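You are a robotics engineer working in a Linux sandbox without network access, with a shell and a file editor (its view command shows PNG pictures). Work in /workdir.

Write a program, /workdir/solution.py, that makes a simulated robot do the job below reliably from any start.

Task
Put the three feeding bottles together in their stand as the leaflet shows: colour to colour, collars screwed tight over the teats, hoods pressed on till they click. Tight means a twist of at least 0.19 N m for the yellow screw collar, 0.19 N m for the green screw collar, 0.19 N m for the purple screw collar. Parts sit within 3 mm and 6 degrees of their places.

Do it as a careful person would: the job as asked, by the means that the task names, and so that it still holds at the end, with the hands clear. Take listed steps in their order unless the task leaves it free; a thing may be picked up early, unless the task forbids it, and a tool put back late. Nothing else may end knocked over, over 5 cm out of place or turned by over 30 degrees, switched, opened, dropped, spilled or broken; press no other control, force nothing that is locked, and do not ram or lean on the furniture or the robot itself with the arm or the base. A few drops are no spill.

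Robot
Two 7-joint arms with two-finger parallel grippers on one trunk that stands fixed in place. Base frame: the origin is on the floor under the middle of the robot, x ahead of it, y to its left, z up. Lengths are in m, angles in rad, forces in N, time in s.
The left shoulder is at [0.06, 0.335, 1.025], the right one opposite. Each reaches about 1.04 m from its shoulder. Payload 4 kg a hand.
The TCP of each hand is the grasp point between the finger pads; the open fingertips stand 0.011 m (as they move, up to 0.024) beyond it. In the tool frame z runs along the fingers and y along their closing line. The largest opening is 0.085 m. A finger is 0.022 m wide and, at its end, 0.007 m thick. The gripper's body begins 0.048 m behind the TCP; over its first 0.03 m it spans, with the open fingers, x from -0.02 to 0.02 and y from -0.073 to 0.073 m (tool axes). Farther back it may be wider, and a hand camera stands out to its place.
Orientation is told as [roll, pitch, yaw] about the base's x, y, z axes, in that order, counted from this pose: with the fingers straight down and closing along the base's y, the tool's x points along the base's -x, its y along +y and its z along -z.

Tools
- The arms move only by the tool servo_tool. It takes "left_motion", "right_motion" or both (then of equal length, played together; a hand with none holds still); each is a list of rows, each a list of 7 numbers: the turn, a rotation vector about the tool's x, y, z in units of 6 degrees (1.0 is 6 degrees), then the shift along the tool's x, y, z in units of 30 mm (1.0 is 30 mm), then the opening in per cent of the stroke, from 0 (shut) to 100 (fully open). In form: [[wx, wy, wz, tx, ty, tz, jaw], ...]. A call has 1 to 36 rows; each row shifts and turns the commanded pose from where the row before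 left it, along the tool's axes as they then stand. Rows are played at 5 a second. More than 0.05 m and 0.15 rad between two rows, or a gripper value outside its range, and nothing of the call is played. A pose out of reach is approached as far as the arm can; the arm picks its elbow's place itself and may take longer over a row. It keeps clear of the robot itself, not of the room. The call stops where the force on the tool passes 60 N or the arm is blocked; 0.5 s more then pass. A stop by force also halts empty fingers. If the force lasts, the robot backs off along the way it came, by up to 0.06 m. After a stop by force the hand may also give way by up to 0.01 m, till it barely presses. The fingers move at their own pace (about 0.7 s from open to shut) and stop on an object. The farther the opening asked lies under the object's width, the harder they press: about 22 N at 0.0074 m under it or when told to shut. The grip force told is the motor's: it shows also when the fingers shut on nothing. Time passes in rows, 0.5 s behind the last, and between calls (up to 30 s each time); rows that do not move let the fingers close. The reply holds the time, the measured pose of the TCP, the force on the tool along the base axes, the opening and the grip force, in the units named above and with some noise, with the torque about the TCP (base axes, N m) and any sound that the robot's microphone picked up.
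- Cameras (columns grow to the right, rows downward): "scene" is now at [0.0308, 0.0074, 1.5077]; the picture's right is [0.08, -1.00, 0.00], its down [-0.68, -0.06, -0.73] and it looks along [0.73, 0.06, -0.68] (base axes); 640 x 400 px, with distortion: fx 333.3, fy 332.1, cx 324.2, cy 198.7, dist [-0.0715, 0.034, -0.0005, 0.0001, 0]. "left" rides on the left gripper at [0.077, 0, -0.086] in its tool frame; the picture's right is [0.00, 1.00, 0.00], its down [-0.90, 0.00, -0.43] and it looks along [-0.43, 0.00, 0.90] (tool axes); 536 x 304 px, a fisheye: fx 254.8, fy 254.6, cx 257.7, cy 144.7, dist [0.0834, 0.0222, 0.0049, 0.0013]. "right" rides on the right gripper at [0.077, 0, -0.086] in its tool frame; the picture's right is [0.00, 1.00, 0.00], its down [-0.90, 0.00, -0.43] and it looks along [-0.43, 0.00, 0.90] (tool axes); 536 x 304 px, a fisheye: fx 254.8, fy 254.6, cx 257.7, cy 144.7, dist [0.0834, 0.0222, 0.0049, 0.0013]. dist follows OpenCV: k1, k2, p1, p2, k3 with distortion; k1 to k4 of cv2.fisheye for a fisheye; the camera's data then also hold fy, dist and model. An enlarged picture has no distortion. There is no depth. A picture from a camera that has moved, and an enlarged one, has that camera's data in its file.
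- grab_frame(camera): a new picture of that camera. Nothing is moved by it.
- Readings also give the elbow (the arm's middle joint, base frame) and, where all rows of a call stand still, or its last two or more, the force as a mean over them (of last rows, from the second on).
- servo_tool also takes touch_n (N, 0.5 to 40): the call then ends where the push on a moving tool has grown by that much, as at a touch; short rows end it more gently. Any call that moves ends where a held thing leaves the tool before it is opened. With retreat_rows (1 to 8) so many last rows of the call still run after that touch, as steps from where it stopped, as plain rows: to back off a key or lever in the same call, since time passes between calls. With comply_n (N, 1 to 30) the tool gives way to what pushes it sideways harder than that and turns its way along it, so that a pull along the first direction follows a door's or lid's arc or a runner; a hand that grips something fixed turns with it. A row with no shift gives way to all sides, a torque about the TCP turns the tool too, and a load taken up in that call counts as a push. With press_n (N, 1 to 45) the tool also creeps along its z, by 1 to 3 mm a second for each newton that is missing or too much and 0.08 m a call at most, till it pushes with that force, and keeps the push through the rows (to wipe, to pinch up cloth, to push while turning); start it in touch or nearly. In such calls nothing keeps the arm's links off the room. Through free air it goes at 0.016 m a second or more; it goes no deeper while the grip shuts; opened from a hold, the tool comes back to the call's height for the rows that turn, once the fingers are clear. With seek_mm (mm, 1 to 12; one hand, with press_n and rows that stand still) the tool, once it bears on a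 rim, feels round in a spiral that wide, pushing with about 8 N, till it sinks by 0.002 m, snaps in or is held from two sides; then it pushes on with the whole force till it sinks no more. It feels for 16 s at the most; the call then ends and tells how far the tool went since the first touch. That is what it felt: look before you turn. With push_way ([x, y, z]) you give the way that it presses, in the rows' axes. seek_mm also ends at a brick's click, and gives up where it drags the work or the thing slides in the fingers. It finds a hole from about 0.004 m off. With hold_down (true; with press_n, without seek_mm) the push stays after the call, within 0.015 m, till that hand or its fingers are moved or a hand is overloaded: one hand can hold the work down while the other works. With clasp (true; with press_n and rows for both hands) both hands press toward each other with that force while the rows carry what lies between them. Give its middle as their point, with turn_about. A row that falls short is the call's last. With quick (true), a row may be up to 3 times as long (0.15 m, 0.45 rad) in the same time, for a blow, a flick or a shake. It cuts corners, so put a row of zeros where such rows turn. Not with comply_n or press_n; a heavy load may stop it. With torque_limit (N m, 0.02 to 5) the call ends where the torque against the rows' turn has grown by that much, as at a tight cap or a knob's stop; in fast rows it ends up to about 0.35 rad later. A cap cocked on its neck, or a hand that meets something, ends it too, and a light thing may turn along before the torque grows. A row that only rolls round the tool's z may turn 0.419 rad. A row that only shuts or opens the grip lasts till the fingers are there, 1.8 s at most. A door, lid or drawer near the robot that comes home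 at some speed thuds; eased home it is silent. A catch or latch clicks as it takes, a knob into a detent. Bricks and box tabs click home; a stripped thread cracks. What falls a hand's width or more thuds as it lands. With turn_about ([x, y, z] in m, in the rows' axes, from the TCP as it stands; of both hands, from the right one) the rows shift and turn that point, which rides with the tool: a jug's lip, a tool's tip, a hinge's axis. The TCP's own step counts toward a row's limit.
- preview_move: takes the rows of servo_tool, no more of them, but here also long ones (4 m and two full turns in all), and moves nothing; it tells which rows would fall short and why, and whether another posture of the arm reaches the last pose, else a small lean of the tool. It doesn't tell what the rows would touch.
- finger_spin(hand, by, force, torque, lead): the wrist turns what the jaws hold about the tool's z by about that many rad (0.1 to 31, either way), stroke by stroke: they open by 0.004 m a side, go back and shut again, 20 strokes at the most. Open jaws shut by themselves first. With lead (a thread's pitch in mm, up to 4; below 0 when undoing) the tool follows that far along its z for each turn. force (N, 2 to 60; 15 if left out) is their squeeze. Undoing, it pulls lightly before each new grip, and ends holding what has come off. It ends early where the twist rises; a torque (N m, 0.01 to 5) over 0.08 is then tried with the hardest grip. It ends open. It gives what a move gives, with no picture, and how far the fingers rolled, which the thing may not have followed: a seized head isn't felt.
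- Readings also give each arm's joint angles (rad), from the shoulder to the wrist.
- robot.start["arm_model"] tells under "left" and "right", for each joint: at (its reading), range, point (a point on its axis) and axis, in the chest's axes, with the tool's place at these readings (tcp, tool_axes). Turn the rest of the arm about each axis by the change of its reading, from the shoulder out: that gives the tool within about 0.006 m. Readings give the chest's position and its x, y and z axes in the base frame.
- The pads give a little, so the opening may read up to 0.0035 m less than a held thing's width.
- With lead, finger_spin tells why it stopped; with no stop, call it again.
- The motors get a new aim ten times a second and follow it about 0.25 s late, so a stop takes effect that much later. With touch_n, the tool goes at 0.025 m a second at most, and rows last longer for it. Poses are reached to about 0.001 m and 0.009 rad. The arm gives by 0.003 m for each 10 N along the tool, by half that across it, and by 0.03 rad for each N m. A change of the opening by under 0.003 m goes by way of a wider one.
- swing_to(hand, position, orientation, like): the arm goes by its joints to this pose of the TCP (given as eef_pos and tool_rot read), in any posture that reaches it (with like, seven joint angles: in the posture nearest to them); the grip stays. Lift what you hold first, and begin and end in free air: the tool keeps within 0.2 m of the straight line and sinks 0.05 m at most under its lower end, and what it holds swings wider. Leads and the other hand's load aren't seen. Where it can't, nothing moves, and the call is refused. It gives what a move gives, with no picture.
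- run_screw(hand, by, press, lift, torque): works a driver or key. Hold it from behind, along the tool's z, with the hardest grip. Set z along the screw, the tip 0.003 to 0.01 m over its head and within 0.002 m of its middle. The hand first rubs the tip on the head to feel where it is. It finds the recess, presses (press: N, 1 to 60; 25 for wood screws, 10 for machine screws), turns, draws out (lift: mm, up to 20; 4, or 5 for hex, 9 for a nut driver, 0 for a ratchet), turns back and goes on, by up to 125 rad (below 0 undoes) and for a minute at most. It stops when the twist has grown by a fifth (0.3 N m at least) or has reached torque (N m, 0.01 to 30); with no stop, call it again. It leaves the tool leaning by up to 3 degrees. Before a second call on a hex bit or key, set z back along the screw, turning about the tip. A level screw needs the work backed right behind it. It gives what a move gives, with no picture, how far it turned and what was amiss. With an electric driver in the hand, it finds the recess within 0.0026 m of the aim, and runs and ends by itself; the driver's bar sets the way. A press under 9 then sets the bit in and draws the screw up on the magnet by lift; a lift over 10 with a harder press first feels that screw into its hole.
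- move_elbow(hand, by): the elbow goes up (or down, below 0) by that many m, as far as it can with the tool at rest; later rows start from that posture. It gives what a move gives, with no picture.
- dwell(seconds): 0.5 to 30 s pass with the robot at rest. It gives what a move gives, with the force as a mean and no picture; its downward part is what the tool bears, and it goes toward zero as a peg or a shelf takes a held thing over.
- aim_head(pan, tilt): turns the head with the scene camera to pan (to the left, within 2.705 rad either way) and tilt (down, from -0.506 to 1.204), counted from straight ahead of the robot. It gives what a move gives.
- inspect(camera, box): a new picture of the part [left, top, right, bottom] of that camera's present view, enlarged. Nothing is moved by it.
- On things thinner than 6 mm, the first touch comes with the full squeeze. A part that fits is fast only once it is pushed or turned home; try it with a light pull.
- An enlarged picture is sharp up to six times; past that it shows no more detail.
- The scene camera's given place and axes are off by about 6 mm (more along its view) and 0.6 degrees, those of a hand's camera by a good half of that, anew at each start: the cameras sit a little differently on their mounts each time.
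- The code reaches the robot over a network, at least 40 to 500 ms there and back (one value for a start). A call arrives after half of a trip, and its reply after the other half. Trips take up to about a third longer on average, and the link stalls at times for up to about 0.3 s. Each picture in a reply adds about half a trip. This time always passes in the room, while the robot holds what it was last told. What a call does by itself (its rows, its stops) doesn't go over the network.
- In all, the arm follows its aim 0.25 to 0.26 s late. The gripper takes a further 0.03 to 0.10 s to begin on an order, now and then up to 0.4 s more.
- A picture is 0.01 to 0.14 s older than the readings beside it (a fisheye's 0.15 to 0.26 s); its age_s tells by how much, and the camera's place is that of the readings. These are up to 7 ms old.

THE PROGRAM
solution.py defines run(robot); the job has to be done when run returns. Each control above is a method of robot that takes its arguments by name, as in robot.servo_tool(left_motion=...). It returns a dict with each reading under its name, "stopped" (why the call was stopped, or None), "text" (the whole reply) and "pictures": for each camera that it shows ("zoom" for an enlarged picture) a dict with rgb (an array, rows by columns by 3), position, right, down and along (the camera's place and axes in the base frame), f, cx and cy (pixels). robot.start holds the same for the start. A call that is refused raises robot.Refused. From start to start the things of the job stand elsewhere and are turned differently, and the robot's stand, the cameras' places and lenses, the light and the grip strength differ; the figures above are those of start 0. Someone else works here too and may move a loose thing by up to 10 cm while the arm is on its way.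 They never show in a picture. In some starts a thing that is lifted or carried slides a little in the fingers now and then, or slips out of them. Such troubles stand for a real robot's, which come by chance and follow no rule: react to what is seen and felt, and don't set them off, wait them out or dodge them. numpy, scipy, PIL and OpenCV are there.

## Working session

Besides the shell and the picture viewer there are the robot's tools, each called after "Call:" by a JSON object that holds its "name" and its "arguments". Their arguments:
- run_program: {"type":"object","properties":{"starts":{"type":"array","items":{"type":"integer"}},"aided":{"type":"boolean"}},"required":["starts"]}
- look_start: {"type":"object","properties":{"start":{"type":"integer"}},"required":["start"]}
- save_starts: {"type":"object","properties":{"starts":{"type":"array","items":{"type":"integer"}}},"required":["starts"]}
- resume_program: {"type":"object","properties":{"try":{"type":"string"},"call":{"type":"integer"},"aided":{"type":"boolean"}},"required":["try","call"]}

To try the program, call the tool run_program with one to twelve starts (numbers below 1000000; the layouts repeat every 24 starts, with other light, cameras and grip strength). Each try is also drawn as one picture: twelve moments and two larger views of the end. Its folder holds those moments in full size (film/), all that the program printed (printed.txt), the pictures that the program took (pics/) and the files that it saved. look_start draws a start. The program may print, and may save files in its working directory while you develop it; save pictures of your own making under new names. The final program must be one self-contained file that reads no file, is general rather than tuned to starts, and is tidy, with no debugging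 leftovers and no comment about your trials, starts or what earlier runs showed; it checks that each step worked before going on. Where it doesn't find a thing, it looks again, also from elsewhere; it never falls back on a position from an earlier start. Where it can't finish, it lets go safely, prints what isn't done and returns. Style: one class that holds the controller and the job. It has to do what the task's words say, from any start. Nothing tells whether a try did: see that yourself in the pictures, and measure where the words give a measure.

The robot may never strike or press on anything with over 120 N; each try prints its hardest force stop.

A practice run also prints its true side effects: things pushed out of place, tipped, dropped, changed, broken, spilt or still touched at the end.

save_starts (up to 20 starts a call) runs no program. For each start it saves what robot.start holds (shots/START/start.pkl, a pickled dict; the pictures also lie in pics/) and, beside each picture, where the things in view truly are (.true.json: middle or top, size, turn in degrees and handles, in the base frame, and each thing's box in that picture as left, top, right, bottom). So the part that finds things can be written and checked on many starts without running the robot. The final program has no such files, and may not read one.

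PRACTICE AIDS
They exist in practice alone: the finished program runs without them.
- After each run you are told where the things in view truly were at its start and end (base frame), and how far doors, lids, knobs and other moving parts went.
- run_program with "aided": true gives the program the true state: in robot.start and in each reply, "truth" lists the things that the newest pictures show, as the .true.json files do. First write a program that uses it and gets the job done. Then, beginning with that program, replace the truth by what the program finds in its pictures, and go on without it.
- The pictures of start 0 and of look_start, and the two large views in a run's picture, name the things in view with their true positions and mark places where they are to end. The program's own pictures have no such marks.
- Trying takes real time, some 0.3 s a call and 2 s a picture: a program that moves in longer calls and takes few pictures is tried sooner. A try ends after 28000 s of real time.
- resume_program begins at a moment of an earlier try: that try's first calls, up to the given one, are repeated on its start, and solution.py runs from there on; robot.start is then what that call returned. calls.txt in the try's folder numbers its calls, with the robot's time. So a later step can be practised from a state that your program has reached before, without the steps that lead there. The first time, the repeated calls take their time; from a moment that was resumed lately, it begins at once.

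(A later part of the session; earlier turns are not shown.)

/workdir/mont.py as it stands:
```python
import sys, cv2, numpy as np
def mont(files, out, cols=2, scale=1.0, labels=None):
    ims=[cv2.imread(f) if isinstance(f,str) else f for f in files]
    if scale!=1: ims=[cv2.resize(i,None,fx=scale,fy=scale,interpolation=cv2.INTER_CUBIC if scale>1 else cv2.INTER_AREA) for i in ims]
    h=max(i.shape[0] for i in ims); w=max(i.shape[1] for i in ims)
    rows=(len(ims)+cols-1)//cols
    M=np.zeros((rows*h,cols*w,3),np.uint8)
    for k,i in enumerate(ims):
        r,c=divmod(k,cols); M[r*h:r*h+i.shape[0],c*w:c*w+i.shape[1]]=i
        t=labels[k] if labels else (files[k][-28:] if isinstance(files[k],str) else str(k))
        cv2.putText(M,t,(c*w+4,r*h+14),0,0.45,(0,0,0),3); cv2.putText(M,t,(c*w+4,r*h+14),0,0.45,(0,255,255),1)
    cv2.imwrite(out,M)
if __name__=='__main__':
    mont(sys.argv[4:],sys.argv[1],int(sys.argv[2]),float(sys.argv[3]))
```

Call:
{"name": "run_program", "arguments": {"starts": [99,101,102,103,104,105]}}

```text
start 99: the program ran to its end; ended at 1213 s after 652 calls; force stops 0; side effects: none; picture: runs/044_start99/film.png
truly, at the start (base frame, m): bottle stand middle [0.56, 0.14, 0.915], turned -90.0 degrees; yellow feeding bottle middle [0.618, 0.531, 0.958], turned -85.0 degrees; wide teat middle [0.481, 0.658, 0.922], turned -143.0 degrees; green feeding bottle middle [0.658, 0.238, 0.954], turned -64.0 degrees; wide teat middle [0.475, 0.152, 0.922], turned 131.0 degrees; purple feeding bottle middle [0.597, 0.343, 0.958], turned 15.0 degrees; wide teat middle [0.503, 0.434, 0.926], turned 49.0 degrees; yellow screw collar middle [0.493, -0.21, 0.914], turned 48.0 degrees; yellow bottle hood middle [0.564, -0.04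, 0.927], turned 174.0 degrees; green screw collar middle [0.444, 0.046, 0.91], turned -171.0 degrees; green bottle hood middle [0.587, -0.141, 0.927], turned -90.0 degrees; purple screw collar middle [0.485, -0.079, 0.914], turned -97.0 degrees; purple bottle hood middle [0.587, -0.227, 0.927], turned -90.0 degrees; bottle tray middle [0.558, 0.432, 0.906], turned -90.0 degrees; collar tray middle [0.543, -0.14, 0.906], turned -90.0 degrees; clear feeding bottle middle [0.745, 0.36, 0.975], turned -90.0 degrees
truly, at the end (base frame, m): bottle stand middle [0.561, 0.139, 0.915], turned -90.0 degrees; yellow feeding bottle middle [0.561, 0.226, 0.962], turned -167.0 degrees; green feeding bottle middle [0.562, 0.139, 0.962], turned -70.0 degrees; wide teat middle [0.561, 0.051, 1.034], turned 148.0 degrees; purple feeding bottle middle [0.561, 0.051, 0.962], turned -17.0 degrees; wide teat middle [0.562, 0.138, 1.034], turned 11.0 degrees; yellow screw collar middle [0.561, 0.226, 1.014], turned -86.0 degrees; yellow bottle hood middle [0.561, 0.226, 1.04], turned 174.0 degrees; green screw collar middle [0.562, 0.139, 1.014], turned 10.0 degrees; green bottle hood middle [0.562, 0.139, 1.04], turned -77.0 degrees; purple screw collar middle [0.561, 0.051, 1.014], turned 80.0 degrees; purple bottle hood middle [0.561, 0.051, 1.04], turned -24.0 degrees; bottle tray middle [0.558, 0.432, 0.906], turned -90.0 degrees; bottle leaflet middle [0.644, 0.835, 1.033], turned -84.0 degrees
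truly, parts that move: formula water dispenser amount dial turns from 0 (shut) to 110 (open) degrees: 0 at the start, 0 to 0 on the way, 0 at the end; formula water dispenser start button slides from 0 (shut) to 3 (open) mm: -0 at the start, -0 to -0 on the way, -0 at the end; probe thermometer power button slides from 0 (shut) to 2 (open) mm: -0 at the start, -0 to -0 on the way, -0 at the end
Trouble: the green bottle is no longer where it was.
The yellow collar is tight at 0.30 N m.
The green collar is tight at 0.29 N m.
The purple collar is tight at 0.33 N m.
All three bottles are together: collars tight, hoods clicked on.

start 101: the program ran to its end; ended at 1248 s after 656 calls; force stops 0; side effects: none; picture: runs/044_start101/film.png
truly, at the start (base frame, m): bottle stand middle [0.561, 0.145, 0.915], turned -88.0 degrees; yellow feeding bottle middle [0.593, 0.451, 0.958], turned -111.0 degrees; wide teat middle [0.501, 0.483, 0.926], turned -131.0 degrees; green feeding bottle middle [0.682, 0.286, 0.954], turned -4.0 degrees; wide teat middle [0.495, 0.368, 0.926], turned 55.0 degrees; purple feeding bottle middle [0.681, 0.499, 0.954], turned 179.0 degrees; wide teat middle [0.471, 0.092, 0.922], turned -65.0 degrees; yellow screw collar middle [0.684, -0.005, 0.91], turned -92.0 degrees; yellow bottle hood middle [0.594, -0.056, 0.927], turned -91.0 degrees; green screw collar middle [0.506, -0.055, 0.914], turned -91.0 degrees; green bottle hood middle [0.592, -0.142, 0.927], turned -91.0 degrees; purple screw collar middle [0.503, -0.174, 0.914], turned -96.0 degrees; purple bottle hood middle [0.591, -0.228, 0.927], turned -91.0 degrees; collar tray middle [0.548, -0.141, 0.906], turned -91.0 degrees; squeezed orange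 peel middle [0.735, -0.1, 0.913], turned -90.0 degrees; bottle tray middle [0.549, 0.452, 0.906], turned -91.0 degrees
truly, at the end (base frame, m): bottle stand middle [0.56, 0.146, 0.915], turned -88.0 degrees; yellow feeding bottle middle [0.557, 0.235, 0.962], turned -164.0 degrees; wide teat middle [0.56, 0.147, 1.034], turned -171.0 degrees; green feeding bottle middle [0.56, 0.147, 0.962], turned -9.0 degrees; wide teat middle [0.558, 0.235, 1.034], turned 41.0 degrees; purple feeding bottle middle [0.564, 0.058, 0.962], turned 125.0 degrees; wide teat middle [0.563, 0.058, 1.034], turned -94.0 degrees; yellow screw collar middle [0.557, 0.235, 1.014], turned 51.0 degrees; yellow bottle hood middle [0.557, 0.235, 1.04], turned -56.0 degrees; green screw collar middle [0.56, 0.147, 1.014], turned 92.0 degrees; green bottle hood middle [0.56, 0.147, 1.04], turned -100.0 degrees; purple screw collar middle [0.564, 0.058, 1.014], turned 101.0 degrees; purple bottle hood middle [0.564, 0.058, 1.04], turned -24.0 degrees; bottle tray middle [0.549, 0.452, 0.906], turned -91.0 degrees; bottle leaflet middle [0.647, 0.858, 1.033], turned -100.0 degrees
truly, parts that move: formula water dispenser amount dial turns from 0 (shut) to 110 (open) degrees: 0 at the start, 0 to 0 on the way, 0 at the end; formula water dispenser start button slides from 0 (shut) to 3 (open) mm: -0 at the start, -0 to -0 on the way, -0 at the end; probe thermometer power button slides from 0 (shut) to 2 (open) mm: -0 at the start, -0 to -0 on the way, -0 at the end
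Trouble: the green bottle is no longer where it was.
The yellow collar is tight at 0.30 N m.
The green collar is tight at 0.32 N m.
The purple collar is tight at 0.29 N m.
All three bottles are together: collars tight, hoods clicked on.

start 102: the program ran to its end; ended at 1176 s after 637 calls; force stops 0; side effects: none; picture: runs/044_start102/film.png
truly, at the start (base frame, m): bottle stand middle [0.56, 0.196, 0.915], turned -89.0 degrees; yellow feeding bottle middle [0.601, 0.51, 0.958], turned -6.0 degrees; wide teat middle [0.465, 0.304, 0.922], turned -139.0 degrees; green feeding bottle middle [0.659, 0.15, 0.954], turned 31.0 degrees; wide teat middle [0.522, 0.522, 0.926], turned -173.0 degrees; purple feeding bottle middle [0.555, 0.383, 0.958], turned -169.0 degrees; wide teat middle [0.684, 0.506, 0.922], turned -142.0 degrees; yellow screw collar middle [0.517, -0.181, 0.914], turned -99.0 degrees; yellow bottle hood middle [0.452, 0.128, 0.923], turned -155.0 degrees; green screw collar middle [0.502, -0.005, 0.914], turned -91.0 degrees; green bottle hood middle [0.589, -0.092, 0.927], turned -91.0 degrees; purple screw collar middle [0.501, -0.091, 0.914], turned -91.0 degrees; purple bottle hood middle [0.589, -0.178, 0.927], turned -91.0 degrees; collar tray middle [0.545, -0.092, 0.906], turned -91.0 degrees; squeezed orange peel middle [0.735, -0.05, 0.913], turned -90.0 degrees; formula water dispenser amount dial middle [0.821, 0.172, 1.145], turned to 0.0 degrees (shut 0.0, open 110.0)
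truly, at the end (base frame, m): bottle stand middle [0.56, 0.196, 0.915], turned -89.0 degrees; yellow feeding bottle middle [0.558, 0.283, 0.962], turned -69.0 degrees; green feeding bottle middle [0.559, 0.196, 0.962], turned 23.0 degrees; wide teat middle [0.559, 0.196, 1.034], turned 151.0 degrees; purple feeding bottle middle [0.562, 0.108, 0.962], turned -174.0 degrees; wide teat middle [0.562, 0.108, 1.034], turned 160.0 degrees; yellow screw collar middle [0.558, 0.283, 1.014], turned 110.0 degrees; yellow bottle hood middle [0.558, 0.283, 1.04], turned -142.0 degrees; green screw collar middle [0.559, 0.196, 1.014], turned 92.0 degrees; green bottle hood middle [0.559, 0.196, 1.04], turned -77.0 degrees; purple screw collar middle [0.562, 0.108, 1.014], turned 103.0 degrees; purple bottle hood middle [0.562, 0.108, 1.04], turned -24.0 degrees; bottle leaflet middle [0.582, 0.865, 1.033], turned -98.0 degrees; bottle tray middle [0.558, 0.482, 0.906], turned -90.0 degrees
truly, parts that move: formula water dispenser amount dial turns from 0 (shut) to 110 (open) degrees: 0 at the start, 0 to 0 on the way, 0 at the end; probe thermometer power button slides from 0 (shut) to 2 (open) mm: -0 at the start, -0 to -0 on the way, -0 at the end; formula water dispenser start button slides from 0 (shut) to 3 (open) mm: -0 at the start, -0 to -0 on the way, -0 at the end; steam steriliser start button slides from 0 (shut) to 3 (open) mm: -0 at the start, -0 to -0 on the way, -0 at the end
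The yellow collar is tight at 0.29 N m.
The green collar is tight at 0.33 N m.
The purple collar is tight at 0.29 N m.
All three bottles are together: collars tight, hoods clicked on.

start 103: the program ran to its end; ended at 1402 s after 636 calls; force stops 0; side effects: none; picture: runs/044_start103/film.png
truly, at the start (base frame, m): bottle stand middle [0.61, 0.04, 0.915], turned -90.0 degrees; yellow feeding bottle middle [0.652, 0.332, 0.958], turned -110.0 degrees; wide teat middle [0.543, 0.531, 0.922], turned 95.0 degrees; green feeding bottle middle [0.627, 0.236, 0.958], turned -4.0 degrees; wide teat middle [0.712, 0.102, 0.922], turned -169.0 degrees; purple feeding bottle middle [0.652, 0.418, 0.958], turned -70.0 degrees; wide teat middle [0.518, 0.141, 0.922], turned 156.0 degrees; yellow screw collar middle [0.555, -0.336, 0.914], turned -91.0 degrees; yellow bottle hood middle [0.506, 0.002, 0.923], turned -172.0 degrees; green screw collar middle [0.558, -0.164, 0.914], turned -91.0 degrees; green bottle hood middle [0.712, -0.026, 0.923], turned -8.0 degrees; purple screw collar middle [0.557, -0.25, 0.914], turned -91.0 degrees; purple bottle hood middle [0.64, -0.297, 0.927], turned 8.0 degrees; bottle tray middle [0.608, 0.332, 0.906], turned -90.0 degrees; collar tray middle [0.601, -0.25, 0.906], turned -91.0 degrees; clear feeding bottle middle [0.795, 0.26, 0.975], turned -90.0 degrees
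truly, at the end (base frame, m): bottle stand middle [0.611, 0.04, 0.915], turned -90.0 degrees; yellow feeding bottle middle [0.611, 0.128, 0.962], turned -160.0 degrees; wide teat middle [0.611, -0.047, 1.034], turned -12.0 degrees; green feeding bottle middle [0.611, 0.04, 0.962], turned -43.0 degrees; purple feeding bottle middle [0.611, -0.048, 0.962], turned -163.0 degrees; yellow screw collar middle [0.611, 0.128, 1.014], turned -170.0 degrees; yellow bottle hood middle [0.611, 0.128, 1.04], turned -146.0 degrees; green screw collar middle [0.611, 0.04, 1.014], turned 95.0 degrees; green bottle hood middle [0.611, 0.04, 1.04], turned 3.0 degrees; purple screw collar middle [0.611, -0.048, 1.014], turned 90.0 degrees; purple bottle hood middle [0.611, -0.048, 1.04], turned 61.0 degrees
truly, parts that move: formula water dispenser amount dial turns from 0 (shut) to 110 (open) degrees: 0 at the start, 0 to 0 on the way, 0 at the end; formula water dispenser start button slides from 0 (shut) to 3 (open) mm: -0 at the start, -0 to -0 on the way, -0 at the end; probe thermometer power button slides from 0 (shut) to 2 (open) mm: -0 at the start, -0 to -0 on the way, -0 at the end
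The yellow collar is tight at 0.28 N m.
The green collar is tight at 0.31 N m.
The purple collar is tight at 0.28 N m.
All three bottles are together: collars tight, hoods clicked on.

start 104: the program ran to its end; ended at 1332 s after 645 calls; force stops 0; side effects: none; picture: runs/044_start104/film.png
truly, at the start (base frame, m): bottle stand middle [0.523, 0.028, 0.915], turned -89.0 degrees; yellow feeding bottle middle [0.684, 0.381, 0.954], turned 83.0 degrees; wide teat middle [0.48, 0.548, 0.922], turned 33.0 degrees; green feeding bottle middle [0.604, 0.311, 0.958], turned -107.0 degrees; wide teat middle [0.506, 0.399, 0.926], turned -139.0 degrees; purple feeding bottle middle [0.602, 0.418, 0.958], turned -70.0 degrees; wide teat middle [0.529, 0.273, 0.926], turned 8.0 degrees; yellow screw collar middle [0.53, -0.344, 0.914], turned 81.0 degrees; yellow bottle hood middle [0.637, 0.015, 0.923], turned -40.0 degrees; green screw collar middle [0.514, -0.166, 0.914], turned -90.0 degrees; green bottle hood middle [0.591, -0.242, 0.927], turned -105.0 degrees; purple screw collar middle [0.514, -0.252, 0.914], turned -90.0 degrees; purple bottle hood middle [0.602, -0.338, 0.927], turned -90.0 degrees; collar tray middle [0.558, -0.252, 0.906], turned -90.0 degrees; bottle leaflet middle [0.642, 0.716, 1.033], turned -95.0 degrees
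truly, at the end (base frame, m): bottle stand middle [0.522, 0.028, 0.915], turned -89.0 degrees; yellow feeding bottle middle [0.52, 0.116, 0.962], turned 42.0 degrees; wide teat middle [0.523, -0.059, 1.034], turned -55.0 degrees; green feeding bottle middle [0.522, 0.029, 0.962], turned -127.0 degrees; wide teat middle [0.522, 0.029, 1.034], turned 180.0 degrees; purple feeding bottle middle [0.523, -0.06, 0.962], turned -151.0 degrees; yellow screw collar middle [0.52, 0.116, 1.014], turned -28.0 degrees; yellow bottle hood middle [0.52, 0.116, 1.04], turned -35.0 degrees; green screw collar middle [0.522, 0.029, 1.014], turned 104.0 degrees; green bottle hood middle [0.522, 0.029, 1.04], turned -86.0 degrees; purple screw collar middle [0.523, -0.06, 1.014], turned 83.0 degrees; purple bottle hood middle [0.523, -0.06, 1.04], turned -19.0 degrees; bottle leaflet middle [0.642, 0.716, 1.033], turned -95.0 degrees
truly, parts that move: formula water dispenser amount dial turns from 0 (shut) to 110 (open) degrees: 0 at the start, 0 to 0 on the way, 0 at the end; formula water dispenser start button slides from 0 (shut) to 3 (open) mm: -0 at the start, -0 to -0 on the way, -0 at the end; probe thermometer power button slides from 0 (shut) to 2 (open) mm: -0 at the start, -0 to -0 on the way, -0 at the end; soda maker gas button slides from 0 (shut) to 6 (open) mm: -0 at the start, -0 to -0 on the way, -0 at the end; steam steriliser start button slides from 0 (shut) to 3 (open) mm: -0 at the start, -0 to -0 on the way, -0 at the end; steam steriliser lid turns from 0 (shut) to 88 (open) degrees: -0 at the start, -0 to -0 on the way, -0 at the end
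The yellow collar is tight at 0.28 N m.
The green collar is tight at 0.30 N m.
The purple collar is tight at 0.32 N m.
All three bottles are together: collars tight, hoods clicked on.

start 105: the program ran to its end; ended at 1266 s after 632 calls; force stops 0; side effects: none; picture: runs/044_start105/film.png
truly, at the start (base frame, m): bottle stand middle [0.61, 0.14, 0.915], turned -90.0 degrees; yellow feeding bottle middle [0.7, 0.181, 0.954], turned -100.0 degrees; wide teat middle [0.594, 0.522, 0.926], turned -91.0 degrees; green feeding bottle middle [0.523, 0.26, 0.954], turned 84.0 degrees; wide teat middle [0.723, 0.273, 0.922], turned -74.0 degrees; purple feeding bottle middle [0.676, 0.511, 0.958], turned 140.0 degrees; wide teat middle [0.572, 0.369, 0.926], turned -113.0 degrees; yellow screw collar middle [0.571, -0.247, 0.914], turned -63.0 degrees; yellow bottle hood middle [0.622, -0.073, 0.927], turned -25.0 degrees; green screw collar middle [0.519, 0.048, 0.91], turned 116.0 degrees; green bottle hood middle [0.731, -0.214, 0.923], turned -13.0 degrees; purple screw collar middle [0.644, -0.161, 0.914], turned -75.0 degrees; purple bottle hood middle [0.652, -0.238, 0.927], turned -90.0 degrees; collar tray middle [0.608, -0.152, 0.906], turned -90.0 degrees; bottle tray middle [0.638, 0.435, 0.906], turned -91.0 degrees
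truly, at the end (base frame, m): bottle stand middle [0.61, 0.14, 0.915], turned -90.0 degrees; yellow feeding bottle middle [0.61, 0.228, 0.962], turned -97.0 degrees; wide teat middle [0.611, 0.14, 1.034], turned -122.0 degrees; green feeding bottle middle [0.61, 0.14, 0.962], turned 44.0 degrees; purple feeding bottle middle [0.61, 0.053, 0.962], turned 75.0 degrees; wide teat middle [0.61, 0.228, 1.034], turned -128.0 degrees; yellow screw collar middle [0.61, 0.228, 1.014], turned 139.0 degrees; yellow bottle hood middle [0.61, 0.228, 1.04], turned -10.0 degrees; green screw collar middle [0.61, 0.14, 1.014], turned -136.0 degrees; green bottle hood middle [0.61, 0.14, 1.04], turned 29.0 degrees; purple screw collar middle [0.61, 0.053, 1.014], turned 168.0 degrees; purple bottle hood middle [0.61, 0.053, 1.04], turned -65.0 degrees; bottle leaflet middle [0.663, 0.838, 1.033], turned -87.0 degrees
truly, parts that move: formula water dispenser amount dial turns from 0 (shut) to 110 (open) degrees: 0 at the start, 0 to 0 on the way, 0 at the end; formula water dispenser start button slides from 0 (shut) to 3 (open) mm: -0 at the start, -0 to -0 on the way, -0 at the end; probe thermometer power button slides from 0 (shut) to 2 (open) mm: -0 at the start, -0 to -0 on the way, -0 at the end; steam steriliser start button slides from 0 (shut) to 3 (open) mm: -0 at the start, -0 to -0 on the way, -0 at the end
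The yellow collar is tight at 0.32 N m.
The green collar is tight at 0.29 N m.
The purple collar is tight at 0.29 N m.
All three bottles are together: collars tight, hoods clicked on.
```

```bash
cd /workdir; python3 - <<'EOF'
import glob,os
from mont import mont
out=[];lab=[]
for d in sorted(glob.glob('runs/04[1-4]_*')):
    if d.endswith('043_start99'): continue
    fs=sorted(glob.glob(d+'/pics/*.png'),key=lambda f:int(os.path.basename(f).split('_')[0]))
    for k in (-21,-14,-7): out.append(fs[k]); lab.append(d[5:].replace('_start',' '))
mont(out,'view/b.png',12,0.25,lab)
EOF
cmp solution.py runs/044_start105/solution.py && echo "solution.py is the program of the last run"; grep -nE 'open\(|pickle|truth|self\.note|imwrite|np\.load' solution.py; grep -n '^import\|^from\|^class\|^def run' solution.py; grep -n '#' solution.py | grep -v -- '-----' | cut -c1-140; cat runs/04[1-4]_*/printed.txt | sort | uniq -c | sort -rn | grep -v 'tight at'; cat runs/04[1-4]_*/printed.txt | grep -o 'tight at [0-9.]*' | sort | sed -n '1p;$p'; grep -l slipped runs/04[1-4]_*/printed.txt
```

```text
solution.py is the program of the last run
6:import re
7:from itertools import product
8:from types import SimpleNamespace
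10:import cv2
11:import numpy as np
12:from scipy.ndimage import map_coordinates
13:from scipy.optimize import least_squares
14:from scipy.spatial import ConvexHull, KDTree
15:from scipy.spatial.transform import Rotation
391:class BottleJob:
1790:def run(robot):
38:# The heights between which the pads hold a part that stands close to a tray's rim.
43:# A collar counts as tight once the twist has been over one of these values for so many small steps.
46:# bulk: (radius, top) of cylinders that enclose the part; width and opening: of the fingers when shut on it and
47:# when approaching; pads: the heights between which they hold it; seat: its foot over the bottle's when set on;
48:# entry: how far over its seat the fit gets close; patch: (radius, height) of a circle that has the part's colour;
49:# waists: the heights at which it is held when it has fallen; rocking: the tilt from which it rights itself.
65:# Half sections of the round things: radius and height in mm, and how that corner shows in a picture.
81:# The rounds of a match: how much the edges are blurred, how many guesses are kept and how many each one begets.
643:                # At a greater lean the camera looks into the bottle's mouth and cannot see it tilt in the fingers.
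906:            # A step's size is such that it moves the edges by about their blur.
1072:            # The band of a standing bottle shows on its near side only.
1227:        # A thing may reach higher than what shows of it.
1382:        # Single readings are too noisy for so small a load, so they are summed until the sum is plain.
1409:                # A collar may slide up in the fingers unfelt, and would lift its bottle by the thread if taken back.
1560:        # The pull stays under what the fingers can hold by friction.
     23 All three bottles are together: collars tight, hoods clicked on.
     21 Trouble: the yellow collar does not go onto its place.
      2 Trouble: the teat slipped out of the fingers.
      2 Trouble: the purple collar slipped out of the fingers.
      2 Trouble: the green collar slipped out of the fingers.
      2 Trouble: the green collar is caught on what it stands on.
      2 Trouble: the green bottle is no longer where it was.
      1 Trouble: there is nothing where the collar belongs.
      1 Trouble: the yellow bottle is no longer where it was.
      1 Trouble: the teat is no longer where it was.
      1 Trouble: the purple bottle is no longer where it was.
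      1 Trouble: the collar has slid askew in the fingers.
      1 Trouble: a finger came down on something beside the green collar.
      1 Not done: yellow collar, green collar, purple collar, yellow tightening, green tightening, purple tightening, yellow hood, green hood, purple hood.
tight at 0.28
tight at 0.36
runs/041_start93/printed.txt
runs/042_start111/printed.txt
runs/043_start146/printed.txt
runs/043_start170/printed.txt
```

View /workdir/view/b.png

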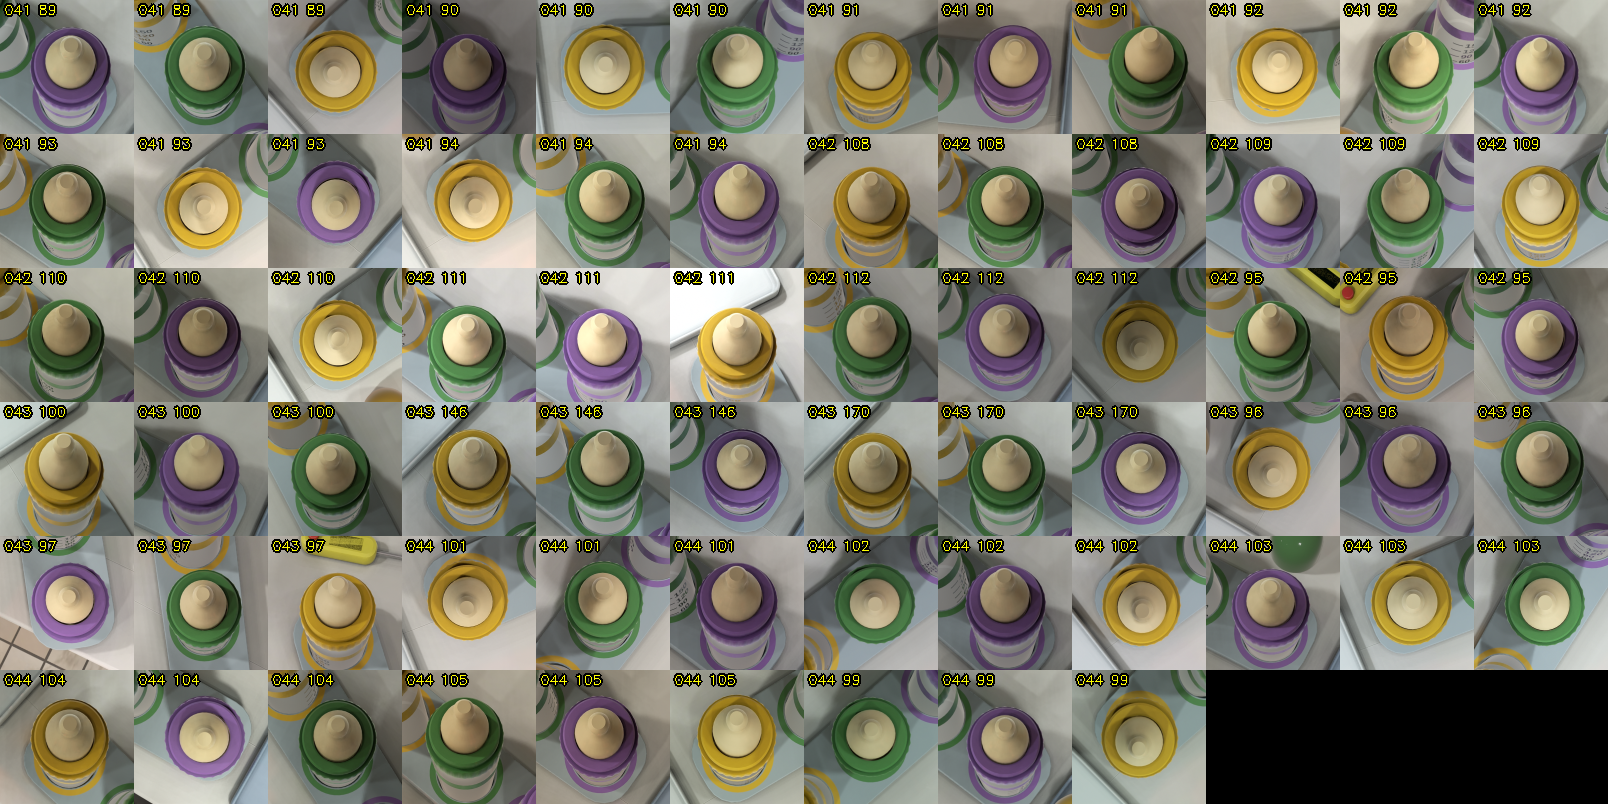

